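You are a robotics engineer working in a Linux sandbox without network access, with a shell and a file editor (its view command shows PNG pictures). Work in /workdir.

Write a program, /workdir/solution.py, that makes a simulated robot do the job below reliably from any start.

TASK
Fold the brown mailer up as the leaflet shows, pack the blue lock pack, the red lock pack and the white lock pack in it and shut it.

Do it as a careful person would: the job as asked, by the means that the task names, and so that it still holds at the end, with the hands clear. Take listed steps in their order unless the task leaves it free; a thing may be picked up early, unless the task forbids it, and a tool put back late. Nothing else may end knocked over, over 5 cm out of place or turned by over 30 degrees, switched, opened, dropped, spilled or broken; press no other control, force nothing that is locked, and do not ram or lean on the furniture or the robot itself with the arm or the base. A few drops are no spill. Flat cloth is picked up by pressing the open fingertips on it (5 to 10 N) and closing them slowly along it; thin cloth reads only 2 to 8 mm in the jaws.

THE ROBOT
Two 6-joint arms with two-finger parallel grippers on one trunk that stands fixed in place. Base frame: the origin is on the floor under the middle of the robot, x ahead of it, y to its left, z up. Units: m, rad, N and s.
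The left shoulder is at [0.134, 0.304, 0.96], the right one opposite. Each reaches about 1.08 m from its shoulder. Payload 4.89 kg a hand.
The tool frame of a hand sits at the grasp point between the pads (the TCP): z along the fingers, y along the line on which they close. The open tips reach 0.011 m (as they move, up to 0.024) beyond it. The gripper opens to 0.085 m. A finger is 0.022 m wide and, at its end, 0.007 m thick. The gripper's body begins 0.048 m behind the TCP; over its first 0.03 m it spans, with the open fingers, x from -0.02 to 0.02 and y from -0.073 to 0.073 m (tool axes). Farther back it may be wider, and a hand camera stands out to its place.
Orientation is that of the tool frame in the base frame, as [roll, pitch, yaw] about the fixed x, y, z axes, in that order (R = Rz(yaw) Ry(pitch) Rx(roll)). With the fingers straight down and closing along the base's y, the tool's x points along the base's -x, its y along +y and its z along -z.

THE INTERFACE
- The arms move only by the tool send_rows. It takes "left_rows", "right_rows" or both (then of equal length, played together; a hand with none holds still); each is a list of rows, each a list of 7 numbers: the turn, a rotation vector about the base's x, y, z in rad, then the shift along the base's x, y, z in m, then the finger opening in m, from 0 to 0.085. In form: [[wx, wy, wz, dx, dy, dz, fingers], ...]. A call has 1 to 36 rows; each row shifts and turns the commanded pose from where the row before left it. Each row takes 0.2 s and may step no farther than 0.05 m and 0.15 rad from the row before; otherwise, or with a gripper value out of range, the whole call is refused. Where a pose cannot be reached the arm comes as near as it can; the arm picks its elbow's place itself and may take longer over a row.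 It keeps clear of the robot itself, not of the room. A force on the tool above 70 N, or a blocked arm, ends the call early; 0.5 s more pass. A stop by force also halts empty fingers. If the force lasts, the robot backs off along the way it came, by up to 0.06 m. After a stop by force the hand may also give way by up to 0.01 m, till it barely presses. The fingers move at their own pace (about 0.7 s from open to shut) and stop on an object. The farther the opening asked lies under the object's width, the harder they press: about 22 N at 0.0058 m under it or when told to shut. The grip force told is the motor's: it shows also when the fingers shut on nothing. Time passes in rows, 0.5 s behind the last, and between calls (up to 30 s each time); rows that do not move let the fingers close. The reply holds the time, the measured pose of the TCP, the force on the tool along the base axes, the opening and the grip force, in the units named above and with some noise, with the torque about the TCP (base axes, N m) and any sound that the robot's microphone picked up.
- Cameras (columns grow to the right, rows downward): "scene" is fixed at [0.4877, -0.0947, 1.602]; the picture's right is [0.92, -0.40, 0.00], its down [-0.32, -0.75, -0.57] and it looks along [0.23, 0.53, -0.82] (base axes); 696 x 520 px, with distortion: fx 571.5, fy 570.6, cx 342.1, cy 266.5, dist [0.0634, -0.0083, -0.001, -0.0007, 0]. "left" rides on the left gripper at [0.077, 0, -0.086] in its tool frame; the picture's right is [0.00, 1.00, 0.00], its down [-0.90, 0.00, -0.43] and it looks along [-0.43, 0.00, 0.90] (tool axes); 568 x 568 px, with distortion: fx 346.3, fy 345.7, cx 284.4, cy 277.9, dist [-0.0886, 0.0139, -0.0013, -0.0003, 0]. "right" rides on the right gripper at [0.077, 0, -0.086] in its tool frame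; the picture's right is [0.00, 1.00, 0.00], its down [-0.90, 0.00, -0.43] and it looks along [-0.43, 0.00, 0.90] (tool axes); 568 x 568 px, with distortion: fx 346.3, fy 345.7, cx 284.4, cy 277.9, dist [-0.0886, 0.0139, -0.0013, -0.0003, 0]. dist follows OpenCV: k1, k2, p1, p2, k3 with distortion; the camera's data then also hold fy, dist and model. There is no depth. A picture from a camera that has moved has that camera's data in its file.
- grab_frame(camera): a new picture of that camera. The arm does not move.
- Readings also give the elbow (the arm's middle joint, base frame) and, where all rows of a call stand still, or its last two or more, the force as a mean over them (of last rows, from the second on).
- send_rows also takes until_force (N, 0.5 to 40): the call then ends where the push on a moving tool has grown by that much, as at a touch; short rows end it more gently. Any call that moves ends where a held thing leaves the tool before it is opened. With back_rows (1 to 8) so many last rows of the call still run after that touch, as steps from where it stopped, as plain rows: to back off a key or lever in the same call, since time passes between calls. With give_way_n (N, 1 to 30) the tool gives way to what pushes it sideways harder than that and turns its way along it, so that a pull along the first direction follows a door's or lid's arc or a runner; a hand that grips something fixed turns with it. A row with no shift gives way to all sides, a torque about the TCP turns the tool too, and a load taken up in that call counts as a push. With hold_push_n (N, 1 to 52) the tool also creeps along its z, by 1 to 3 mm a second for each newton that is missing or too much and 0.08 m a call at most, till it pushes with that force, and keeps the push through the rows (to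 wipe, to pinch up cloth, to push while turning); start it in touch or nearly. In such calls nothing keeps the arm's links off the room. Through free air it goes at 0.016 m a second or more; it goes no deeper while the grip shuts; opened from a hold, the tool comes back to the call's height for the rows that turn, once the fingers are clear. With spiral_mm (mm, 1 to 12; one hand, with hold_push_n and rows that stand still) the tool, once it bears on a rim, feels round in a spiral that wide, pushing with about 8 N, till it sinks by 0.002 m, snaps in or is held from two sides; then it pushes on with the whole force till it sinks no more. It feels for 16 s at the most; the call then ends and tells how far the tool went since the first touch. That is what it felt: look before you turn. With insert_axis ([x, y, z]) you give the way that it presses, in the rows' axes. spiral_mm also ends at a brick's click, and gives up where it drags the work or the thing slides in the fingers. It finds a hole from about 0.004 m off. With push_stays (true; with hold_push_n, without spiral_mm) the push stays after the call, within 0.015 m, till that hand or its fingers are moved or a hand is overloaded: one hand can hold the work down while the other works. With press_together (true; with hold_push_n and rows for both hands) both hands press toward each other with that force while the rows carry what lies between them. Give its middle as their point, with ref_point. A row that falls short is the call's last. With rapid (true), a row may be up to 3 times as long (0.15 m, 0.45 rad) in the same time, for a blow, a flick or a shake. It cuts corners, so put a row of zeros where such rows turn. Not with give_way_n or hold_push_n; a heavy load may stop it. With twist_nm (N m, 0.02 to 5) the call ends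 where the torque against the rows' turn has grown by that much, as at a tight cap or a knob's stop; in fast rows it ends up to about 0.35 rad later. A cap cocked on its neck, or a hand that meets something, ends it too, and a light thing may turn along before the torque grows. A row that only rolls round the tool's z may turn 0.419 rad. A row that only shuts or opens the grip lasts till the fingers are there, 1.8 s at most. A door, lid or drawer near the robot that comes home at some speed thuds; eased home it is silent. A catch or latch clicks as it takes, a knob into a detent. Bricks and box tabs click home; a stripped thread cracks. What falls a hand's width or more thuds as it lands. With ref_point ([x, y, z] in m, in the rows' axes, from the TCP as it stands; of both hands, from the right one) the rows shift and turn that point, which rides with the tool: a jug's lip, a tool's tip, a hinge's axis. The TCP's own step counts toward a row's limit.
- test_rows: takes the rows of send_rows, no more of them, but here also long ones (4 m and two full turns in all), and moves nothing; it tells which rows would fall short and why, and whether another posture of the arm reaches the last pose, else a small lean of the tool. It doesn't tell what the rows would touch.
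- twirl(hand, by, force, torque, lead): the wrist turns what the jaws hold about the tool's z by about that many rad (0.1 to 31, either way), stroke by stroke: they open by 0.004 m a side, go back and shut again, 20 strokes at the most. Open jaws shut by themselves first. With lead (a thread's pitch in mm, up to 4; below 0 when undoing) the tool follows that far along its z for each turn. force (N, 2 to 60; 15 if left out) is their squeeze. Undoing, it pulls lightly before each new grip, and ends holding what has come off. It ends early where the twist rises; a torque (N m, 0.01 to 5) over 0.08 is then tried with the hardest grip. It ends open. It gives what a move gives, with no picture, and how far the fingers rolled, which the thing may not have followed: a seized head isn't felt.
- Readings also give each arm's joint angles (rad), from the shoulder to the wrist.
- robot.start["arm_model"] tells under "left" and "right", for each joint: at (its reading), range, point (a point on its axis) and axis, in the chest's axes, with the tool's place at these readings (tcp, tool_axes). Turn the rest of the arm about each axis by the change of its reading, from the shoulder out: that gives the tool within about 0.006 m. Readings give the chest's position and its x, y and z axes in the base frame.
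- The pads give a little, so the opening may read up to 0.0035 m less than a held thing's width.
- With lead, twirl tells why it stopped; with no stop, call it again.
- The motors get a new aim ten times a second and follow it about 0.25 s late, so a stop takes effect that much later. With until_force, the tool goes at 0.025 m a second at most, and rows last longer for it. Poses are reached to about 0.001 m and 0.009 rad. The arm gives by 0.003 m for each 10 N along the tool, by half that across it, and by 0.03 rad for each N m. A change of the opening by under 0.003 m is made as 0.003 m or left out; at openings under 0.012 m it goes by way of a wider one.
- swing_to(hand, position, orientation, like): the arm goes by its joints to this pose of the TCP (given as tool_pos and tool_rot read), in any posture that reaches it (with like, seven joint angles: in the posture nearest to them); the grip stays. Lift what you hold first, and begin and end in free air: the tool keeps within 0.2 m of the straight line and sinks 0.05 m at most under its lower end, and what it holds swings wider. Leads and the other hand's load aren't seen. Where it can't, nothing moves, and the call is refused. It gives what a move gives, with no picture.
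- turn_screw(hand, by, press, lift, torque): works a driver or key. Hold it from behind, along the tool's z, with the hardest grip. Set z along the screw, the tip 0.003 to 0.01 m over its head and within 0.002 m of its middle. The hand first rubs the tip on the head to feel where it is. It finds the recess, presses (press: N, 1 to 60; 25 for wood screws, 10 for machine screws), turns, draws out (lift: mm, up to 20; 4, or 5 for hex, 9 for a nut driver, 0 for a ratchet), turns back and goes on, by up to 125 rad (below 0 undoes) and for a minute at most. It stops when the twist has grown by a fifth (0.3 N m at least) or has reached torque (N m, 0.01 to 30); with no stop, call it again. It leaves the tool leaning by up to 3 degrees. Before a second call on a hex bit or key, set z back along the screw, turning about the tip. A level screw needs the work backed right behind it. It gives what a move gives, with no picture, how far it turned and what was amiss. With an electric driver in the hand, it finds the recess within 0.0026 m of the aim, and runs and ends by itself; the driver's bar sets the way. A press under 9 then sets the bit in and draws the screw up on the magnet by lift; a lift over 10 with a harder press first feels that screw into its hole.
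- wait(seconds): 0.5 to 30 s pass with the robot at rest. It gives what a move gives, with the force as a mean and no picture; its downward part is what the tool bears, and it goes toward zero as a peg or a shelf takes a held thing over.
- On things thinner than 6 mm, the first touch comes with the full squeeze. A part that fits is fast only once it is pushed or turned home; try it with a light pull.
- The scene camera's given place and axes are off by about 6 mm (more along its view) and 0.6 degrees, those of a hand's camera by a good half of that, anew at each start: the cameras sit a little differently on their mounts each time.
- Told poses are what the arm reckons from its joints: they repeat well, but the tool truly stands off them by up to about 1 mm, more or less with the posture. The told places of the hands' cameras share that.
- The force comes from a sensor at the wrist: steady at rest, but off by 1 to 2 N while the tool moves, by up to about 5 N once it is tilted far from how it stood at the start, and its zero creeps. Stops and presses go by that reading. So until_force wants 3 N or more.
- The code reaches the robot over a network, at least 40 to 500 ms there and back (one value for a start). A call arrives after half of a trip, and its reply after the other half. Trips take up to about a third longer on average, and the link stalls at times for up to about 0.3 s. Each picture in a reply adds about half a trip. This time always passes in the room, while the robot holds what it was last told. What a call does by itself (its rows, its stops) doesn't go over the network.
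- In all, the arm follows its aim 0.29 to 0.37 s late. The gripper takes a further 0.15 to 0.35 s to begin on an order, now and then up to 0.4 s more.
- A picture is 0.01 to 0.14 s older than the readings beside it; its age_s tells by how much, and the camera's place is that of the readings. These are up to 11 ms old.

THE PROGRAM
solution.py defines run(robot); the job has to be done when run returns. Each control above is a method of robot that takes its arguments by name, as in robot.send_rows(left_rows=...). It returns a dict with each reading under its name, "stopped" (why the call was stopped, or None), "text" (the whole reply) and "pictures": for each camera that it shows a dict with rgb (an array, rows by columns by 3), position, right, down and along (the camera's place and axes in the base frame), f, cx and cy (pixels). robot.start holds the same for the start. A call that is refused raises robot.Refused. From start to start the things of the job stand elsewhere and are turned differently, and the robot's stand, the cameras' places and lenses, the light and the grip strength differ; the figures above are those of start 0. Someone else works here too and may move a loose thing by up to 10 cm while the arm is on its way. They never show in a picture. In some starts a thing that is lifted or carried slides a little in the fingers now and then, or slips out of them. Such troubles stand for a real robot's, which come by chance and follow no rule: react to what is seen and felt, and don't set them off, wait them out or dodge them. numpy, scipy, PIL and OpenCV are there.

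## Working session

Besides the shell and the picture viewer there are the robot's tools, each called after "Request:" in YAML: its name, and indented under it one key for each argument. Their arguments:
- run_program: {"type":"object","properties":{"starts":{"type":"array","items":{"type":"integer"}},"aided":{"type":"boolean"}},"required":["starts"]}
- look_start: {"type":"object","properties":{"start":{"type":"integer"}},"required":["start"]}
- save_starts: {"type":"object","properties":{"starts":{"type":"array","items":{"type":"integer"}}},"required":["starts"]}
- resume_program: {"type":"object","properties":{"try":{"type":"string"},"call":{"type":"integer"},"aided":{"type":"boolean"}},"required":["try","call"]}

Start 0 reads:
time: 0.0
left_tool_pos: [0.5198, 0.5533, 0.9962]
left_tool_rot: [-3.141, 0.0, -3.141]
left_ft_force: [0.0, 0.0, 0.0]
left_moment: [0.0, 0.0, 0.0]
left_finger_gap: 0.0851
left_grasp_force: 0.0
left_joint angles: [-0.565, -0.009, 0.0, 1.963, 1.955, 1.571, -0.565]
left_elbow: [0.0598, 0.4119, 1.385]
right_tool_pos: [0.4719, 0.0499, 1.0696]
right_tool_rot: [3.141, 0.0, 3.141]
right_ft_force: [0.0, 0.0, 0.0]
right_moment: [0.0, 0.0, 0.0]
right_finger_gap: 0.0851
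right_grasp_force: 0.1
right_joint angles: [0.635, 0.291, 0.0, 1.421, 1.712, 1.571, 0.635]
right_elbow: [0.1541, -0.342, 1.367]
chest position: [0.0001, 0.0001, 0.9599]
chest axes: [[1.0, 0.0, 0.0], [0.0, 1.0, 0.0], [0.0, 0.0, 1.0]]
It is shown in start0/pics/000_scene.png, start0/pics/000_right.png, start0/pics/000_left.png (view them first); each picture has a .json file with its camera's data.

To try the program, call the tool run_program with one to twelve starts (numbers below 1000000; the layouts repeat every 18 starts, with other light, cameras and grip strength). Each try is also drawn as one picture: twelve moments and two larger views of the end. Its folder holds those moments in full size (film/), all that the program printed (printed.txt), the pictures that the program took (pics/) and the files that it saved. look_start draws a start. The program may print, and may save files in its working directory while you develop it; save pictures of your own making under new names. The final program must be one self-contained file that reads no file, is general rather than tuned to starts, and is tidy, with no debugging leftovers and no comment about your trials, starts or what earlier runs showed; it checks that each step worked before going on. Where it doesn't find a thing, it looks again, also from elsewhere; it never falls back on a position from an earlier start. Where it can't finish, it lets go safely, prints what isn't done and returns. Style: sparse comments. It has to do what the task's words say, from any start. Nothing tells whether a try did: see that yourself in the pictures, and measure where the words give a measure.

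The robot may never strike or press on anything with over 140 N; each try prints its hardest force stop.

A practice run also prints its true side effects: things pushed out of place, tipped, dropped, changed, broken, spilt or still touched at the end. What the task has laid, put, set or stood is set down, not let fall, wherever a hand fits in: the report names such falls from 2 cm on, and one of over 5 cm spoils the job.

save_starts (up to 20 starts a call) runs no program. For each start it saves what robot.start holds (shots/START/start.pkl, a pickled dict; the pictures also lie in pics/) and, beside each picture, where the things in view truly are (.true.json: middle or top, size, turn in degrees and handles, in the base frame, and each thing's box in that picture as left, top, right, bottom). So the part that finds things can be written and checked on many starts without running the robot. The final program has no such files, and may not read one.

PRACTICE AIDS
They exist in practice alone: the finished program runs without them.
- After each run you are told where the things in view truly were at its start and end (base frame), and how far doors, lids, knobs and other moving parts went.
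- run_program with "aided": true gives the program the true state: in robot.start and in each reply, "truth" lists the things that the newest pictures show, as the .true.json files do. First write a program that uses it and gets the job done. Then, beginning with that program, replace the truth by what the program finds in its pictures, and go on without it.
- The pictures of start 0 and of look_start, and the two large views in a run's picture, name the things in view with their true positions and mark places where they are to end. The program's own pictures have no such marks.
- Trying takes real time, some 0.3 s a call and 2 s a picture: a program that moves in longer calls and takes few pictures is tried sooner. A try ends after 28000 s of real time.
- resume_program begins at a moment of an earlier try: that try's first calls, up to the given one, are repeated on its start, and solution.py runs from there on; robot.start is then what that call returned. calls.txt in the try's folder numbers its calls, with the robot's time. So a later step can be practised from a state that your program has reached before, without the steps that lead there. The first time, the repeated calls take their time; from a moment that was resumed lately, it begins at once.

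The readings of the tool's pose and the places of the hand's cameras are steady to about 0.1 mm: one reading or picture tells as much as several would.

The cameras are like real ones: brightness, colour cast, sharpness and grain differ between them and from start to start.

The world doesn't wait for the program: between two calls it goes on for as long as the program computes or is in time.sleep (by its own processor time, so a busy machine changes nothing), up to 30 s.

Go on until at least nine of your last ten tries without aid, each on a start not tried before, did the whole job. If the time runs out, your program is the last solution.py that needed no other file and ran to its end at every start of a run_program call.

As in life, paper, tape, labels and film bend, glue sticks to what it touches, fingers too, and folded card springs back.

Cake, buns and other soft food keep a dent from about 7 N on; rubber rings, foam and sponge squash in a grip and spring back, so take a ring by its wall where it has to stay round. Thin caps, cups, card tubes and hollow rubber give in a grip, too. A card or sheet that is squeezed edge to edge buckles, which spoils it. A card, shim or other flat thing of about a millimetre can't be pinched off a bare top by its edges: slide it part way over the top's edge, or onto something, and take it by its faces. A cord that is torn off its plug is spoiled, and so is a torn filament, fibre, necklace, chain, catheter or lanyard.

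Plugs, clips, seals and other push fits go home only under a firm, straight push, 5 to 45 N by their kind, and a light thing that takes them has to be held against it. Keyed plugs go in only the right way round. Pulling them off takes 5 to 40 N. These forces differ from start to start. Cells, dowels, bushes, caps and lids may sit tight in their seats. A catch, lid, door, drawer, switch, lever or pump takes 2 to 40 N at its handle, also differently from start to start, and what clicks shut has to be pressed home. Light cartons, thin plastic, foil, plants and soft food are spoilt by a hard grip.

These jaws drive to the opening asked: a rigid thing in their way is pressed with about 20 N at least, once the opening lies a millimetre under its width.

```bash
cd /workdir && ls -laR . | head -50 && cat start0/pics/*.json && nproc && free -g && python3 -c "import cv2, numpy, scipy; print(cv2.__version__, numpy.__version__, scipy.__version__)"
```

```text
.:
total 16
drwxr-xr-x  4 agent agent 4096 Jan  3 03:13 .
drwxr-xr-x 22 root  root  4096 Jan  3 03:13 ..
drwxr-xr-x  2 agent agent 4096 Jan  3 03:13 pics
drwxr-xr-x  3 agent agent 4096 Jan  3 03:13 start0

./pics:
total 8
drwxr-xr-x 2 agent agent 4096 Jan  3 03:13 .
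drwxr-xr-x 4 agent agent 4096 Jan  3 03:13 ..

./start0:
total 12
drwxr-xr-x 3 agent agent 4096 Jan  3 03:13 .
drwxr-xr-x 4 agent agent 4096 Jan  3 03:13 ..
drwxr-xr-x 2 agent agent 4096 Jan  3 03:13 pics

./start0/pics:
total 1532
drwxr-xr-x 2 agent agent   4096 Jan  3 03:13 .
drwxr-xr-x 3 agent agent   4096 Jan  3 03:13 ..
-rw-r--r-- 1 agent agent    275 Jan  1  1970 000_left.json
-rw-r--r-- 1 agent agent 484559 Jan  1  1970 000_left.png
-rw-r--r-- 1 agent agent    272 Jan  1  1970 000_right.json
-rw-r--r-- 1 agent agent 472425 Jan  1  1970 000_right.png
-rw-r--r-- 1 agent agent    276 Jan  1  1970 000_scene.json
-rw-r--r-- 1 agent agent 584472 Jan  1  1970 000_scene.png
{"position": [0.4436, 0.5534, 1.0822], "right": [0.0014, 1.0, 0.0011], "down": [0.9021, -0.0018, 0.4317], "along": [0.4317, 0.0004, -0.9021], "f": 346.3, "cx": 284.4, "cy": 277.9, "fy": 345.7, "dist": [-0.0886, 0.0139, -0.0013, -0.0003, 0], "model": "radial", "age_s": 0.028}{"position": [0.3951, 0.0512, 1.1552], "right": [0.0012, 1.0, 0.0006], "down": [0.9024, -0.0013, 0.4309], "along": [0.4309, 0.0, -0.9024], "f": 346.3, "cx": 284.4, "cy": 277.9, "fy": 345.7, "dist": [-0.0886, 0.0139, -0.0013, -0.0003, 0], "model": "radial", "age_s": 0.027}{"position": [0.4877, -0.0947, 1.602], "right": [0.9181, -0.3964, 0.0], "down": [-0.3247, -0.752, -0.5736], "along": [0.2273, 0.5266, -0.8191], "f": 571.5, "cx": 342.1, "cy": 266.5, "fy": 570.6, "dist": [0.0634, -0.0083, -0.001, -0.0007, 0], "model": "radial", "age_s": 0.043}2
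               total        used        free      shared  buff/cache   available
Mem:               3           0           3           0           0           3
Swap:              0           0           0
4.12.0 2.3.5 1.16.1
```

View /workdir/start0/pics/000_scene.png

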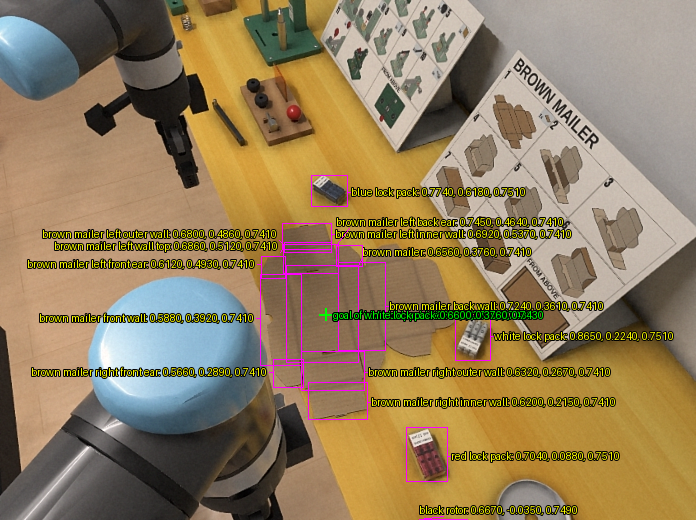

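View /workdir/start0/pics/000_right.png

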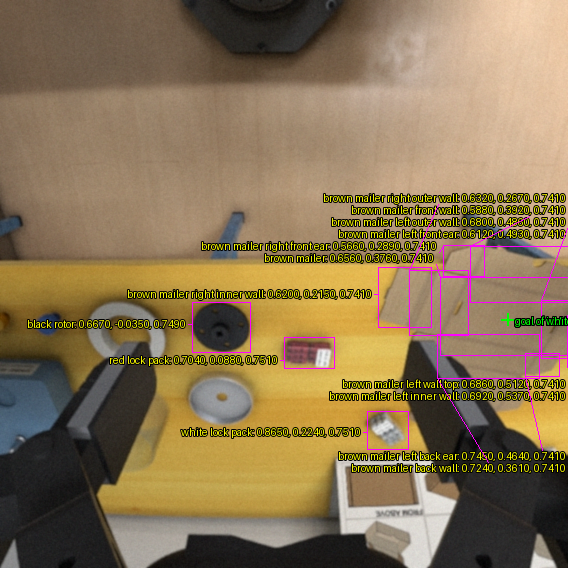

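View /workdir/start0/pics/000_left.png

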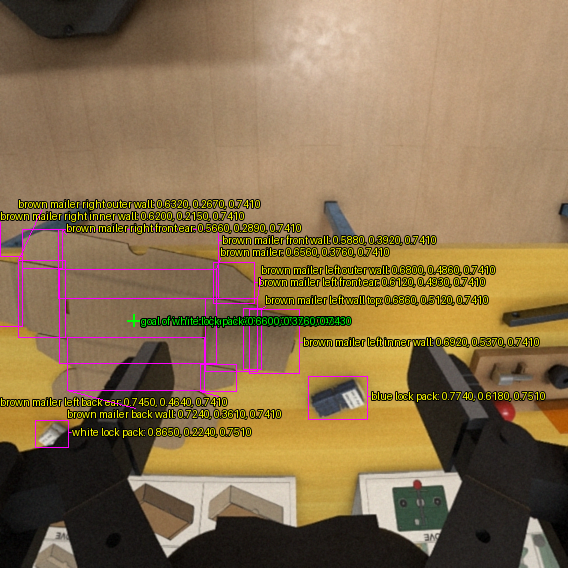

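Request:
save_starts:
  starts: [0,1,2,3,4,5,6,7,8,9,10,11,12,13,14,15,16,17]

```text
shots/0: start.pkl, pics/000_scene.true.json, pics/000_right.true.json, pics/000_left.true.json
shots/1: start.pkl, pics/000_scene.true.json, pics/000_right.true.json, pics/000_left.true.json
shots/2: start.pkl, pics/000_scene.true.json, pics/000_right.true.json, pics/000_left.true.json
shots/3: start.pkl, pics/000_scene.true.json, pics/000_right.true.json, pics/000_left.true.json
shots/4: start.pkl, pics/000_scene.true.json, pics/000_right.true.json, pics/000_left.true.json
shots/5: start.pkl, pics/000_scene.true.json, pics/000_right.true.json, pics/000_left.true.json
shots/6: start.pkl, pics/000_scene.true.json, pics/000_right.true.json, pics/000_left.true.json
shots/7: start.pkl, pics/000_scene.true.json, pics/000_right.true.json, pics/000_left.true.json
shots/8: start.pkl, pics/000_scene.true.json, pics/000_right.true.json, pics/000_left.true.json
shots/9: start.pkl, pics/000_scene.true.json, pics/000_right.true.json, pics/000_left.true.json
shots/10: start.pkl, pics/000_scene.true.json, pics/000_right.true.json, pics/000_left.true.json
shots/11: start.pkl, pics/000_scene.true.json, pics/000_right.true.json, pics/000_left.true.json
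shots/12: start.pkl, pics/000_scene.true.json, pics/000_right.true.json, pics/000_left.true.json
shots/13: start.pkl, pics/000_scene.true.json, pics/000_right.true.json, pics/000_left.true.json
shots/14: start.pkl, pics/000_scene.true.json, pics/000_right.true.json, pics/000_left.true.json
shots/15: start.pkl, pics/000_scene.true.json, pics/000_right.true.json, pics/000_left.true.json
shots/16: start.pkl, pics/000_scene.true.json, pics/000_right.true.json, pics/000_left.true.json
shots/17: start.pkl, pics/000_scene.true.json, pics/000_right.true.json, pics/000_left.true.json
```

```bash
cd /workdir && ls -R shots/0 && cat shots/0/pics/000_scene.true.json && python3 -c "
import pickle
d=pickle.load(open('shots/0/start.pkl','rb'))
for k,v in d.items():
    if k=='pictures':
        for c,p in v.items(): print(c,{kk:(vv.shape if kk=='rgb' else vv) for kk,vv in p.items()})
    else: print(k,':',v)
"
```

```text
shots/0:
pics
start.pkl

shots/0/pics:
000_left.json
000_left.png
000_left.true.json
000_right.json
000_right.png
000_right.true.json
000_scene.json
000_scene.png
000_scene.true.json
{"time_s": 0.0, "things": [{"name": "brown mailer", "centre": [0.656, 0.376, 0.741], "size": [0.176, 0.093, 0.003], "yaw": -103.0, "tilt": 0, "foot_top_z": [0.74, 0.743], "box": [286, 265, 358, 362]}, {"name": "blue lock pack", "centre": [0.774, 0.618, 0.751], "size": [0.034, 0.066, 0.022], "yaw": -153.0, "tilt": 0, "foot_top_z": [0.74, 0.762], "box": [311, 175, 347, 206]}, {"name": "brown mailer inside", "top": [0.66, 0.376, 0.743], "size": [0.132, 0.066], "yaw": -103.0}, {"name": "red lock pack", "centre": [0.704, 0.088, 0.751], "size": [0.034, 0.066, 0.022], "yaw": 175.0, "tilt": 0, "foot_top_z": [0.74, 0.762], "box": [406, 427, 447, 481]}, {"name": "white lock pack", "centre": [0.865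, 0.224, 0.751], "size": [0.034, 0.066, 0.022], "yaw": -52.0, "tilt": 0, "foot_top_z": [0.74, 0.762], "box": [455, 315, 490, 360]}, {"name": "brown mailer left front ear", "centre": [0.612, 0.493, 0.741], "handles": [[0.619, 0.507, 0.741]], "moves": "turns", "axis": [0.98, -0.22, 0.0], "pivot": [0.605, 0.475, 0.741], "now": -0.0, "shut_open": [90.0, 0.0], "box": [261, 256, 285, 278]}, {"name": "brown mailer left wall top", "centre": [0.686, 0.512, 0.741], "moves": "turns", "axis": [0.98, -0.22, 0.0], "pivot": [0.685, 0.508, 0.741], "now": -0.0, "shut_open": [90.0, 0.0], "box": [284, 242, 331, 252]}, {"name": "brown mailer left inner wall", "centre": [0.692, 0.537, 0.741], "handles": [[0.695, 0.552, 0.741]], "moves": "turns", "axis": [0.98, -0.22, 0.0], "pivot": [0.687, 0.515, 0.741], "now": 0.0, "shut_open": [90.0, 0.0], "box": [282, 223, 331, 249]}, {"name": "brown mailer left outer wall", "centre": [0.68, 0.486, 0.741], "moves": "turns", "axis": [0.98, -0.22, 0.0], "pivot": [0.675, 0.463, 0.741], "now": -0.0, "shut_open": [90.0, 0.0], "box": [283, 244, 338, 273]}, {"name": "brown mailer front wall", "centre": [0.588, 0.392, 0.741], "moves": "turns", "axis": [0.22, 0.98, 0.0], "pivot": [0.61, 0.386, 0.741], "now": 0.0, "shut_open": [90.0, 0.0], "box": [260, 274, 301, 365]}, {"name": "brown mailer left back ear", "centre": [0.745, 0.464, 0.741], "handles": [[0.745, 0.479, 0.741]], "moves": "turns", "axis": [0.98, -0.22, 0.0], "pivot": [0.743, 0.444, 0.741], "now": 0.0, "shut_open": [90.0, 0.0], "box": [336, 245, 362, 266]}, {"name": "brown mailer right front ear", "centre": [0.566, 0.289, 0.741], "handles": [[0.567, 0.274, 0.741]], "moves": "turns", "axis": [-0.98, 0.22, 0.0], "pivot": [0.568, 0.309, 0.741], "now": -0.0, "shut_open": [90.0, 0.0], "box": [273, 359, 303, 387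]}, {"name": "brown mailer back wall", "centre": [0.724, 0.361, 0.741], "moves": "turns", "axis": [-0.22, -0.98, 0.0], "pivot": [0.701, 0.366, 0.741], "now": -0.0, "shut_open": [90.0, 0.0], "box": [338, 262, 385, 350]}, {"name": "black rotor", "centre": [0.667, -0.035, 0.749], "size": [0.08, 0.08, 0.018], "yaw": -78.0, "tilt": 0, "foot_top_z": [0.74, 0.758], "box": [419, 519, 467, 534]}, {"name": "brown mailer right inner wall", "centre": [0.62, 0.215, 0.741], "handles": [[0.617, 0.2, 0.741]], "moves": "turns", "axis": [-0.98, 0.22, 0.0], "pivot": [0.625, 0.238, 0.741], "now": 0.0, "shut_open": [90.0, 0.0], "box": [308, 382, 367, 419]}, {"name": "brown mailer right outer wall", "centre": [0.632, 0.267, 0.741], "moves": "turns", "axis": [-0.98, 0.22, 0.0], "pivot": [0.637, 0.29, 0.741], "now": -0.0, "shut_open": [90.0, 0.0], "box": [301, 351, 364, 390]}]}stopped : None
text : time: 0.0
left_tool_pos: [0.5198, 0.5533, 0.9962]
left_tool_rot: [-3.141, 0.0, -3.141]
left_ft_force: [0.0, 0.0, 0.0]
left_moment: [0.0, 0.0, 0.0]
left_finger_gap: 0.0851
left_grasp_force: 0.0
left_joint angles: [-0.565, -0.009, 0.0, 1.963, 1.955, 1.571, -0.565]
left_elbow: [0.0598, 0.4119, 1.385]
right_tool_pos: [0.4719, 0.0499, 1.0696]
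right_tool_rot: [3.141, 0.0, 3.141]
right_ft_force: [0.0, 0.0, 0.0]
right_moment: [0.0, 0.0, 0.0]
right_finger_gap: 0.0851
right_grasp_force: 0.1
right_joint angles: [0.635, 0.291, 0.0, 1.421, 1.712, 1.571, 0.635]
right_elbow: [0.1541, -0.342, 1.367]
chest position: [0.0001, 0.0001, 0.9599]
chest axes: [[1.0, 0.0, 0.0], [0.0, 1.0, 0.0], [0.0, 0.0, 1.0]]
time : 0.0
left_tool_pos : [0.5198, 0.5533, 0.9962]
left_tool_rot : [-3.141, 0.0, -3.141]
left_ft_force : [0.0, 0.0, 0.0]
left_moment : [0.0, 0.0, 0.0]
left_finger_gap : 0.0851
left_grasp_force : 0.0
left_joint angles : [-0.565, -0.009, 0.0, 1.963, 1.955, 1.571, -0.565]
left_elbow : [0.0598, 0.4119, 1.385]
right_tool_pos : [0.4719, 0.0499, 1.0696]
right_tool_rot : [3.141, 0.0, 3.141]
right_ft_force : [0.0, 0.0, 0.0]
right_moment : [0.0, 0.0, 0.0]
right_finger_gap : 0.0851
right_grasp_force : 0.1
right_joint angles : [0.635, 0.291, 0.0, 1.421, 1.712, 1.571, 0.635]
right_elbow : [0.1541, -0.342, 1.367]
chest position : [0.0001, 0.0001, 0.9599]
chest axes : [[1.0, 0.0, 0.0], [0.0, 1.0, 0.0], [0.0, 0.0, 1.0]]
scene {'position': array([ 0.4877, -0.0947,  1.602 ]), 'right': array([ 0.9181, -0.3964,  0.    ]), 'down': array([-0.3247, -0.752 , -0.5736]), 'along': array([ 0.2273,  0.5266, -0.8191]), 'f': 571.5, 'cx': 342.1, 'cy': 266.5, 'fy': 570.6, 'dist': array([ 0.0634, -0.0083, -0.001 , -0.0007,  0.    ]), 'model': 'radial', 'age_s': 0.043, 'rgb': (520, 696, 3)}
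right {'position': array([0.3951, 0.0512, 1.1552]), 'right': array([1.2e-03, 1.0e+00, 6.0e-04]), 'down': array([ 0.9024, -0.0013,  0.4309]), 'along': array([ 0.4309,  0.    , -0.9024]), 'f': 346.3, 'cx': 284.4, 'cy': 277.9, 'fy': 345.7, 'dist': array([-0.0886,  0.0139, -0.0013, -0.0003,  0.    ]), 'model': 'radial', 'age_s': 0.027, 'rgb': (568, 568, 3)}
left {'position': array([0.4436, 0.5534, 1.0822]), 'right': array([0.0014, 1.    , 0.0011]), 'down': array([ 0.9021, -0.0018,  0.4317]), 'along': array([ 4.317e-01,  4.000e-04, -9.021e-01]), 'f': 346.3, 'cx': 284.4, 'cy': 277.9, 'fy': 345.7, 'dist': array([-0.0886,  0.0139, -0.0013, -0.0003,  0.    ]), 'model': 'radial', 'age_s': 0.028, 'rgb': (568, 568, 3)}
arm_model : {'left': {'at': [-0.56601, -0.00942, 0.0, 1.96419, 1.95529, 1.57097, -0.56601], 'range': [[-2.96706, 2.96706], [-1.65806, 1.95477], [0.0, 0.0], [0.03491, 2.86234], [-1.15192, 4.76475], [-2.96706, 2.96706], [-3.05433, 3.05433]], 'point': [[0.06, 0.42, 0.0], [0.134, 0.3035, 0.0], [0.134, 0.3035, 0.0], [0.0604, 0.412, 0.425], [0.3672, 0.6068, 0.2781], [0.4353, 0.4996, 0.2781], [0.5197, 0.5533, 0.1782]], 'axis': [[0.0, 0.0, -1.0], [-0.5362, 0.8441, 0.0], [0.0, 0.0, 0.0], [-0.5362, 0.8441, 0.0], [0.5362, -0.8441, 0.0], [0.8441, 0.5362, 0.0005], [-0.0003, -0.0004, 1.0]], 'slides': [False, False, False, False, False, False, False], 'tcp': [0.5197, 0.5534, 0.0361], 'tool_axes': [[-1.0, 0.0001, -0.0003], [0.0001, 1.0, 0.0004], [0.0003, 0.0004, -1.0]]}, 'right': {'at': [0.6353, 0.29182, 0.0, 1.42087, 1.71234, 1.57045, 0.63547], 'range': [[-2.96706, 2.96706], [-1.65806, 1.95477], [0.0, 0.0], [0.03491, 2.86234], [-1.15192, 4.76475], [-2.96706, 2.96706], [-3.05433, 3.05433]], 'point': [[0.06, -0.42, 0.0], [-0.0219, -0.3089, 0.0], [-0.0219, -0.3089, 0.0], [0.1543, -0.3418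, 0.407], [0.4667, -0.1115, 0.3516], [0.3913, -0.0093, 0.3516], [0.4717, 0.05, 0.2516]], 'axis': [[0.0, 0.0, 1.0], [-0.5934, 0.8049, 0.0], [0.0, 0.0, 0.0], [-0.5934, 0.8049, 0.0], [0.5934, -0.8049, 0.0], [-0.8049, -0.5934, 0.0003], [-0.0004, 0.0001, -1.0]], 'slides': [False, False, False, False, False, False, False], 'tcp': [0.4717, 0.05, 0.1095], 'tool_axes': [[-1.0, 0.0002, 0.0004], [0.0002, 1.0, 0.0001], [-0.0004, 0.0001, -1.0]]}}
```

```bash
cd /workdir && mkdir -p dev && python3 -c "
import cv2, numpy as np
ims=[cv2.imread(f'shots/{i}/pics/000_scene.png') for i in range(18)]
print([i.shape for i in ims])
for k in range(3):
    a=[cv2.resize(x,(696,520)) for x in ims[6*k:6*k+6]]
    cv2.imwrite(f'dev/m{k}.png',np.vstack([np.hstack(a[:3]),np.hstack(a[3:])]))
im=ims[0]
cv2.imwrite('dev/leaf.png',cv2.resize(im[40:370,410:696],None,fx=4,fy=4,interpolation=cv2.INTER_CUBIC))
cv2.imwrite('dev/blank.png',cv2.resize(im[200:440,240:480],None,fx=4,fy=4,interpolation=cv2.INTER_CUBIC))
"
python3 - <<'E'
import json,glob,pickle
for i in range(18):
    T={}
    for c in ['scene','left','right']:
        for t in json.load(open(f'/workdir/shots/{i}/pics/000_{c}.true.json'))['things']:
            T[t['name']]=t
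    d=pickle.load(open(f'/workdir/shots/{i}/start.pkl','rb'))
    print(i,d['left_tool_pos'],d['right_tool_pos'],d['chest position'],d['scene']['position'] if 'scene' in d else d['pictures']['scene']['position'])
    for n,t in T.items():
        if 'size' in t: print('    ',n,t.get('centre',t.get('top')),t['size'],t['yaw'])
E
```

```text
[(520, 696, 3), (520, 696, 3), (520, 696, 3), (520, 696, 3), (520, 696, 3), (520, 696, 3), (520, 696, 3), (520, 696, 3), (520, 696, 3), (520, 696, 3), (520, 696, 3), (520, 696, 3), (520, 696, 3), (520, 696, 3), (520, 696, 3), (520, 696, 3), (520, 696, 3), (520, 696, 3)]
0 [0.5198, 0.5533, 0.9962] [0.4719, 0.0499, 1.0696] [0.0001, 0.0001, 0.9599] [ 0.4877 -0.0947  1.602 ]
     brown mailer [0.656, 0.376, 0.741] [0.176, 0.093, 0.003] -103.0
     blue lock pack [0.774, 0.618, 0.751] [0.034, 0.066, 0.022] -153.0
     brown mailer inside [0.66, 0.376, 0.743] [0.132, 0.066] -103.0
     red lock pack [0.704, 0.088, 0.751] [0.034, 0.066, 0.022] 175.0
     white lock pack [0.865, 0.224, 0.751] [0.034, 0.066, 0.022] -52.0
     black rotor [0.667, -0.035, 0.749] [0.08, 0.08, 0.018] -78.0
1 [0.5606, 0.0006, 1.0087] [0.4665, -0.4725, 1.0506] [0.0, 0.0, 0.9601] [1.1074 0.3884 1.3414]
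     brown mailer [0.859, -0.258, 0.741] [0.176, 0.093, 0.003] 45.0
     blue lock pack [1.023, -0.069, 0.751] [0.034, 0.066, 0.022] 84.0
     brown mailer inside [0.856, -0.255, 0.743] [0.132, 0.066] 45.0
     red lock pack [0.593, -0.337, 0.751] [0.034, 0.066, 0.022] -80.0
     white lock pack [0.616, -0.461, 0.751] [0.034, 0.066, 0.022] -163.0
     black rotor [0.447, -0.496, 0.749] [0.08, 0.08, 0.018] -123.0
     round metal liner [0.532, -0.595, 0.748] [0.1, 0.1, 0.016] -135.0
     white baffle ring [0.359, -0.599, 0.746] [0.109, 0.109, 0.012] -135.0
     clear drum [0.45, -0.719, 0.78] [0.109, 0.109, 0.08] -135.0
2 [0.4925, 0.4672, 1.0122] [0.5583, -0.0495, 1.0785] [-0.0, 0.0, 0.9601] [0.5007 0.7079 1.5776]
     brown mailer [0.718, 0.323, 0.741] [0.176, 0.093, 0.003] -89.0
     blue lock pack [0.888, 0.533, 0.751] [0.034, 0.066, 0.022] 10.0
     brown mailer inside [0.722, 0.323, 0.743] [0.132, 0.066] -89.0
     red lock pack [0.863, 0.027, 0.751] [0.034, 0.066, 0.022] -157.0
     white lock pack [0.794, 0.117, 0.751] [0.034, 0.066, 0.022] 163.0
     black rotor [0.667, -0.085, 0.749] [0.08, 0.08, 0.018] -78.0
     white baffle ring [0.677, -0.22, 0.746] [0.109, 0.109, 0.012] -90.0
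     round metal liner [0.797, -0.095, 0.748] [0.1, 0.1, 0.016] -90.0
3 [0.525, 0.5254, 1.0023] [0.5589, 0.037, 1.0652] [-0.0001, 0.0001, 0.9601] [0.4627 1.0509 1.3165]
     brown mailer [0.685, 0.381, 0.741] [0.176, 0.093, 0.003] -106.0
     blue lock pack [0.685, 0.636, 0.751] [0.034, 0.066, 0.022] 92.0
     brown mailer inside [0.689, 0.38, 0.743] [0.132, 0.066] -106.0
     red lock pack [0.858, 0.133, 0.751] [0.034, 0.066, 0.022] 82.0
     white lock pack [0.734, 0.122, 0.751] [0.034, 0.066, 0.022] -166.0
     black rotor [0.667, -0.035, 0.749] [0.08, 0.08, 0.018] -78.0
4 [0.4385, 0.508, 1.0682] [0.5595, -0.0342, 1.0398] [-0.0001, -0.0001, 0.96] [0.3811 0.8789 1.5169]
     brown mailer [0.749, 0.363, 0.741] [0.176, 0.093, 0.003] 129.0
     blue lock pack [0.835, 0.676, 0.751] [0.034, 0.066, 0.022] 10.0
     brown mailer inside [0.746, 0.361, 0.743] [0.132, 0.066] 129.0
     red lock pack [0.79, 0.009, 0.751] [0.034, 0.066, 0.022] 37.0
     white lock pack [0.752, 0.118, 0.751] [0.034, 0.066, 0.022] 116.0
     black rotor [0.667, -0.085, 0.749] [0.08, 0.08, 0.018] -78.0
     white baffle ring [0.677, -0.22, 0.746] [0.109, 0.109, 0.012] -90.0
     round metal liner [0.797, -0.095, 0.748] [0.1, 0.1, 0.016] -90.0
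     clear drum [0.827, -0.24, 0.78] [0.109, 0.109, 0.08] -90.0
5 [0.521, 0.5683, 1.0266] [0.559, -0.0432, 1.0286] [0.0, -0.0001, 0.9599] [0.3347 1.2501 1.5008]
     brown mailer [0.72, 0.39, 0.741] [0.176, 0.093, 0.003] -77.0
     blue lock pack [0.803, 0.596, 0.751] [0.034, 0.066, 0.022] 151.0
     brown mailer inside [0.724, 0.391, 0.743] [0.132, 0.066] -77.0
     red lock pack [0.691, 0.117, 0.751] [0.034, 0.066, 0.022] -94.0
     white lock pack [0.862, 0.104, 0.751] [0.034, 0.066, 0.022] 145.0
     black rotor [0.667, -0.085, 0.749] [0.08, 0.08, 0.018] -78.0
     white baffle ring [0.677, -0.22, 0.746] [0.109, 0.109, 0.012] -90.0
     round metal liner [0.797, -0.095, 0.748] [0.1, 0.1, 0.016] -90.0
     pivot pin [0.729, 0.782, 0.77] [0.017, 0.017, 0.047] 90.0
     steel press lever [0.649, 0.832, 0.755] [0.01, 0.14, 0.03] -172.0
6 [0.5567, -0.0649, 1.0767] [0.4385, -0.5783, 1.0546] [0.0001, 0.0001, 0.9601] [0.5154 0.3407 1.3456]
     brown mailer [0.72, -0.356, 0.741] [0.176, 0.093, 0.003] -122.0
     blue lock pack [0.803, -0.062, 0.751] [0.034, 0.066, 0.022] 107.0
     brown mailer inside [0.723, -0.358, 0.743] [0.132, 0.066] -122.0
     red lock pack [0.752, -0.64, 0.751] [0.034, 0.066, 0.022] -12.0
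     white lock pack [0.838, -0.621, 0.751] [0.034, 0.066, 0.022] -159.0
     pivot pin [0.729, 0.033, 0.77] [0.017, 0.017, 0.047] 90.0
     steel press lever [0.649, 0.083, 0.755] [0.01, 0.14, 0.03] -172.0
     red lever ball [0.782, 0.03, 0.773] [0.031, 0.031, 0.034] 90.0
     black thumb nut [0.733, 0.155, 0.766] [0.029, 0.029, 0.021] 90.0
     flat tooling block [0.757, 0.085, 0.754] [0.19, 0.1, 0.029] -90.0
7 [0.5016, 0.5754, 1.0504] [0.5604, -0.0046, 0.9789] [0.0002, 0.0, 0.96] [0.5355 0.8806 1.5207]
     brown mailer [0.708, 0.392, 0.741] [0.176, 0.093, 0.003] -118.0
     blue lock pack [0.904, 0.606, 0.751] [0.034, 0.066, 0.022] -155.0
     brown mailer inside [0.711, 0.39, 0.743] [0.132, 0.066] -118.0
     red lock pack [0.809, 0.154, 0.751] [0.034, 0.066, 0.022] 105.0
     white lock pack [0.793, 0.064, 0.751] [0.034, 0.066, 0.022] -61.0
     black rotor [0.667, -0.035, 0.749] [0.08, 0.08, 0.018] -78.0
     white baffle ring [0.677, -0.17, 0.746] [0.109, 0.109, 0.012] -90.0
     round metal liner [0.797, -0.045, 0.748] [0.1, 0.1, 0.016] -90.0
     clear drum [0.827, -0.19, 0.78] [0.109, 0.109, 0.08] -90.0
8 [0.4006, 0.5084, 1.0536] [0.5598, 0.0222, 1.0717] [-0.0001, 0.0, 0.96] [0.3281 1.0147 1.8004]
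     brown mailer [0.698, 0.365, 0.741] [0.176, 0.093, 0.003] -62.0
     blue lock pack [0.769, 0.622, 0.751] [0.034, 0.066, 0.022] -116.0
     brown mailer inside [0.702, 0.367, 0.743] [0.132, 0.066] -62.0
     red lock pack [0.677, 0.097, 0.751] [0.034, 0.066, 0.022] 90.0
     white lock pack [0.846, 0.156, 0.751] [0.034, 0.066, 0.022] -170.0
     black rotor [0.667, 0.015, 0.749] [0.08, 0.08, 0.018] -78.0
     white baffle ring [0.677, -0.12, 0.746] [0.109, 0.109, 0.012] -90.0
     round metal liner [0.797, 0.005, 0.748] [0.1, 0.1, 0.016] -90.0
     clear drum [0.827, -0.14, 0.78] [0.109, 0.109, 0.08] -90.0
9 [0.5464, 0.5022, 1.0334] [0.5592, 0.0414, 1.0257] [0.0002, 0.0, 0.96] [0.5321 0.787  1.5805]
     brown mailer [0.676, 0.362, 0.741] [0.176, 0.093, 0.003] -111.0
     blue lock pack [0.882, 0.507, 0.751] [0.034, 0.066, 0.022] -107.0
     brown mailer inside [0.68, 0.361, 0.743] [0.132, 0.066] -111.0
     red lock pack [0.8, 0.132, 0.751] [0.034, 0.066, 0.022] 79.0
     white lock pack [0.639, 0.108, 0.751] [0.034, 0.066, 0.022] -134.0
     black rotor [0.667, -0.035, 0.749] [0.08, 0.08, 0.018] -78.0
     white baffle ring [0.677, -0.17, 0.746] [0.109, 0.109, 0.012] -90.0
10 [0.4859, 0.4805, 1.0306] [0.6432, -0.0735, 0.9963] [-0.0001, 0.0001, 0.96] [0.3276 0.9403 1.8675]
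     brown mailer [0.665, 0.336, 0.741] [0.176, 0.093, 0.003] -101.0
     blue lock pack [0.829, 0.575, 0.751] [0.034, 0.066, 0.022] -55.0
     brown mailer inside [0.669, 0.335, 0.743] [0.132, 0.066] -101.0
     red lock pack [0.794, 0.07, 0.751] [0.034, 0.066, 0.022] 123.0
     white lock pack [0.931, 0.016, 0.751] [0.034, 0.066, 0.022] -49.0
     black rotor [0.667, -0.085, 0.749] [0.08, 0.08, 0.018] -78.0
     white baffle ring [0.677, -0.22, 0.746] [0.109, 0.109, 0.012] -90.0
     round metal liner [0.797, -0.095, 0.748] [0.1, 0.1, 0.016] -90.0
     clear drum [0.827, -0.24, 0.78] [0.109, 0.109, 0.08] -90.0
11 [0.5602, 0.0151, 1.0433] [0.5328, -0.5462, 1.071] [-0.0002, 0.0001, 0.9601] [0.8758 0.4308 1.3368]
     brown mailer [0.747, -0.244, 0.741] [0.176, 0.093, 0.003] -95.0
     blue lock pack [0.935, -0.077, 0.751] [0.034, 0.066, 0.022] 172.0
     brown mailer inside [0.751, -0.244, 0.743] [0.132, 0.066] -95.0
     red lock pack [0.59, -0.411, 0.751] [0.034, 0.066, 0.022] -164.0
     white lock pack [0.657, -0.485, 0.751] [0.034, 0.066, 0.022] 38.0
     round metal liner [0.532, -0.595, 0.748] [0.1, 0.1, 0.016] -135.0
     black rotor [0.447, -0.496, 0.749] [0.08, 0.08, 0.018] -123.0
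     clear drum [0.45, -0.719, 0.78] [0.109, 0.109, 0.08] -135.0
     white baffle ring [0.359, -0.599, 0.746] [0.109, 0.109, 0.012] -135.0
12 [0.5476, 0.4371, 1.0049] [0.5611, -0.0099, 1.0753] [0.0001, -0.0001, 0.9601] [0.6203 0.9325 1.4175]
     brown mailer [0.813, 0.315, 0.741] [0.176, 0.093, 0.003] 84.0
     blue lock pack [0.748, 0.558, 0.751] [0.034, 0.066, 0.022] -107.0
     brown mailer inside [0.809, 0.315, 0.743] [0.132, 0.066] 84.0
     red lock pack [0.635, 0.147, 0.751] [0.034, 0.066, 0.022] -152.0
     white lock pack [0.738, 0.069, 0.751] [0.034, 0.066, 0.022] 35.0
     black rotor [0.667, -0.035, 0.749] [0.08, 0.08, 0.018] -78.0
     white baffle ring [0.677, -0.17, 0.746] [0.109, 0.109, 0.012] -90.0
13 [0.5603, -0.0057, 1.0702] [0.4931, -0.4536, 0.9977] [0.0, 0.0, 0.9601] [1.1572 0.3658 1.3461]
     brown mailer [0.84, -0.271, 0.741] [0.176, 0.093, 0.003] 22.0
     blue lock pack [1.009, -0.033, 0.751] [0.034, 0.066, 0.022] 115.0
     brown mailer inside [0.838, -0.268, 0.743] [0.132, 0.066] 22.0
     red lock pack [0.596, -0.307, 0.751] [0.034, 0.066, 0.022] 130.0
     white lock pack [0.737, -0.522, 0.751] [0.034, 0.066, 0.022] -144.0
     black rotor [0.518, -0.426, 0.749] [0.08, 0.08, 0.018] -123.0
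     white baffle ring [0.429, -0.528, 0.746] [0.109, 0.109, 0.012] -135.0
     round metal liner [0.602, -0.525, 0.748] [0.1, 0.1, 0.016] -135.0
     clear drum [0.521, -0.648, 0.78] [0.109, 0.109, 0.08] -135.0
14 [0.606, 0.107, 0.9811] [0.424, -0.4307, 1.0112] [0.0001, -0.0001, 0.96] [0.8673 0.7061 1.6193]
     brown mailer [0.789, -0.205, 0.741] [0.176, 0.093, 0.003] -125.0
     blue lock pack [1.004, -0.103, 0.751] [0.034, 0.066, 0.022] 36.0
     brown mailer inside [0.792, -0.207, 0.743] [0.132, 0.066] -125.0
     red lock pack [0.552, -0.335, 0.751] [0.034, 0.066, 0.022] -66.0
     white lock pack [0.692, -0.456, 0.751] [0.034, 0.066, 0.022] 51.0
     black rotor [0.447, -0.496, 0.749] [0.08, 0.08, 0.018] -123.0
     white baffle ring [0.358, -0.599, 0.746] [0.109, 0.109, 0.012] -135.0
     round metal liner [0.532, -0.595, 0.748] [0.1, 0.1, 0.016] -135.0
     clear drum [0.45, -0.719, 0.78] [0.109, 0.109, 0.08] -135.0
15 [0.5316, 0.5976, 0.9782] [0.5596, -0.0261, 1.0458] [-0.0001, 0.0, 0.9598] [0.4668 1.0385 1.3509]
     brown mailer [0.691, 0.405, 0.741] [0.176, 0.093, 0.003] -89.0
     blue lock pack [0.782, 0.668, 0.751] [0.034, 0.066, 0.022] 137.0
     brown mailer inside [0.695, 0.405, 0.743] [0.132, 0.066] -89.0
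     red lock pack [0.793, 0.066, 0.751] [0.034, 0.066, 0.022] -29.0
     white lock pack [0.859, 0.17, 0.751] [0.034, 0.066, 0.022] -157.0
     black rotor [0.667, -0.035, 0.749] [0.08, 0.08, 0.018] -78.0
     white baffle ring [0.677, -0.17, 0.746] [0.109, 0.109, 0.012] -90.0
     pivot pin [0.729, 0.832, 0.77] [0.017, 0.017, 0.047] 90.0
     round metal liner [0.797, -0.045, 0.748] [0.1, 0.1, 0.016] -90.0
16 [0.5589, -0.044, 1.0163] [0.3951, -0.4888, 0.9813] [0.0002, 0.0002, 0.9599] [ 0.5235 -1.0465  1.3735]
     brown mailer [0.716, -0.356, 0.741] [0.176, 0.093, 0.003] -60.0
     blue lock pack [0.837, -0.091, 0.751] [0.034, 0.066, 0.022] 100.0
     brown mailer inside [0.72, -0.354, 0.743] [0.132, 0.066] -60.0
     red lock pack [0.852, -0.619, 0.751] [0.034, 0.066, 0.022] 21.0
     white lock pack [0.663, -0.603, 0.751] [0.034, 0.066, 0.022] -175.0
     pivot pin [0.729, 0.033, 0.77] [0.017, 0.017, 0.047] 90.0
     steel press lever [0.649, 0.083, 0.755] [0.01, 0.14, 0.03] -172.0
     black thumb nut [0.733, 0.155, 0.766] [0.029, 0.029, 0.021] 90.0
     red lever ball [0.782, 0.03, 0.773] [0.031, 0.031, 0.034] 90.0
     flat tooling block [0.757, 0.085, 0.754] [0.19, 0.1, 0.029] -90.0
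17 [0.4924, 0.5996, 1.0216] [0.5607, -0.0124, 1.043] [0.0, 0.0, 0.9601] [0.5388 1.0279 1.362 ]
     brown mailer [0.68, 0.409, 0.741] [0.176, 0.093, 0.003] -117.0
     blue lock pack [0.815, 0.626, 0.751] [0.034, 0.066, 0.022] -42.0
     brown mailer inside [0.684, 0.408, 0.743] [0.132, 0.066] -117.0
     red lock pack [0.74, 0.155, 0.751] [0.034, 0.066, 0.022] -113.0
     white lock pack [0.838, 0.147, 0.751] [0.034, 0.066, 0.022] 96.0
     black rotor [0.667, 0.015, 0.749] [0.08, 0.08, 0.018] -78.0
     white baffle ring [0.677, -0.12, 0.746] [0.109, 0.109, 0.012] -90.0
     round metal liner [0.797, 0.005, 0.748] [0.1, 0.1, 0.016] -90.0
     clear drum [0.827, -0.14, 0.78] [0.109, 0.109, 0.08] -90.0
```

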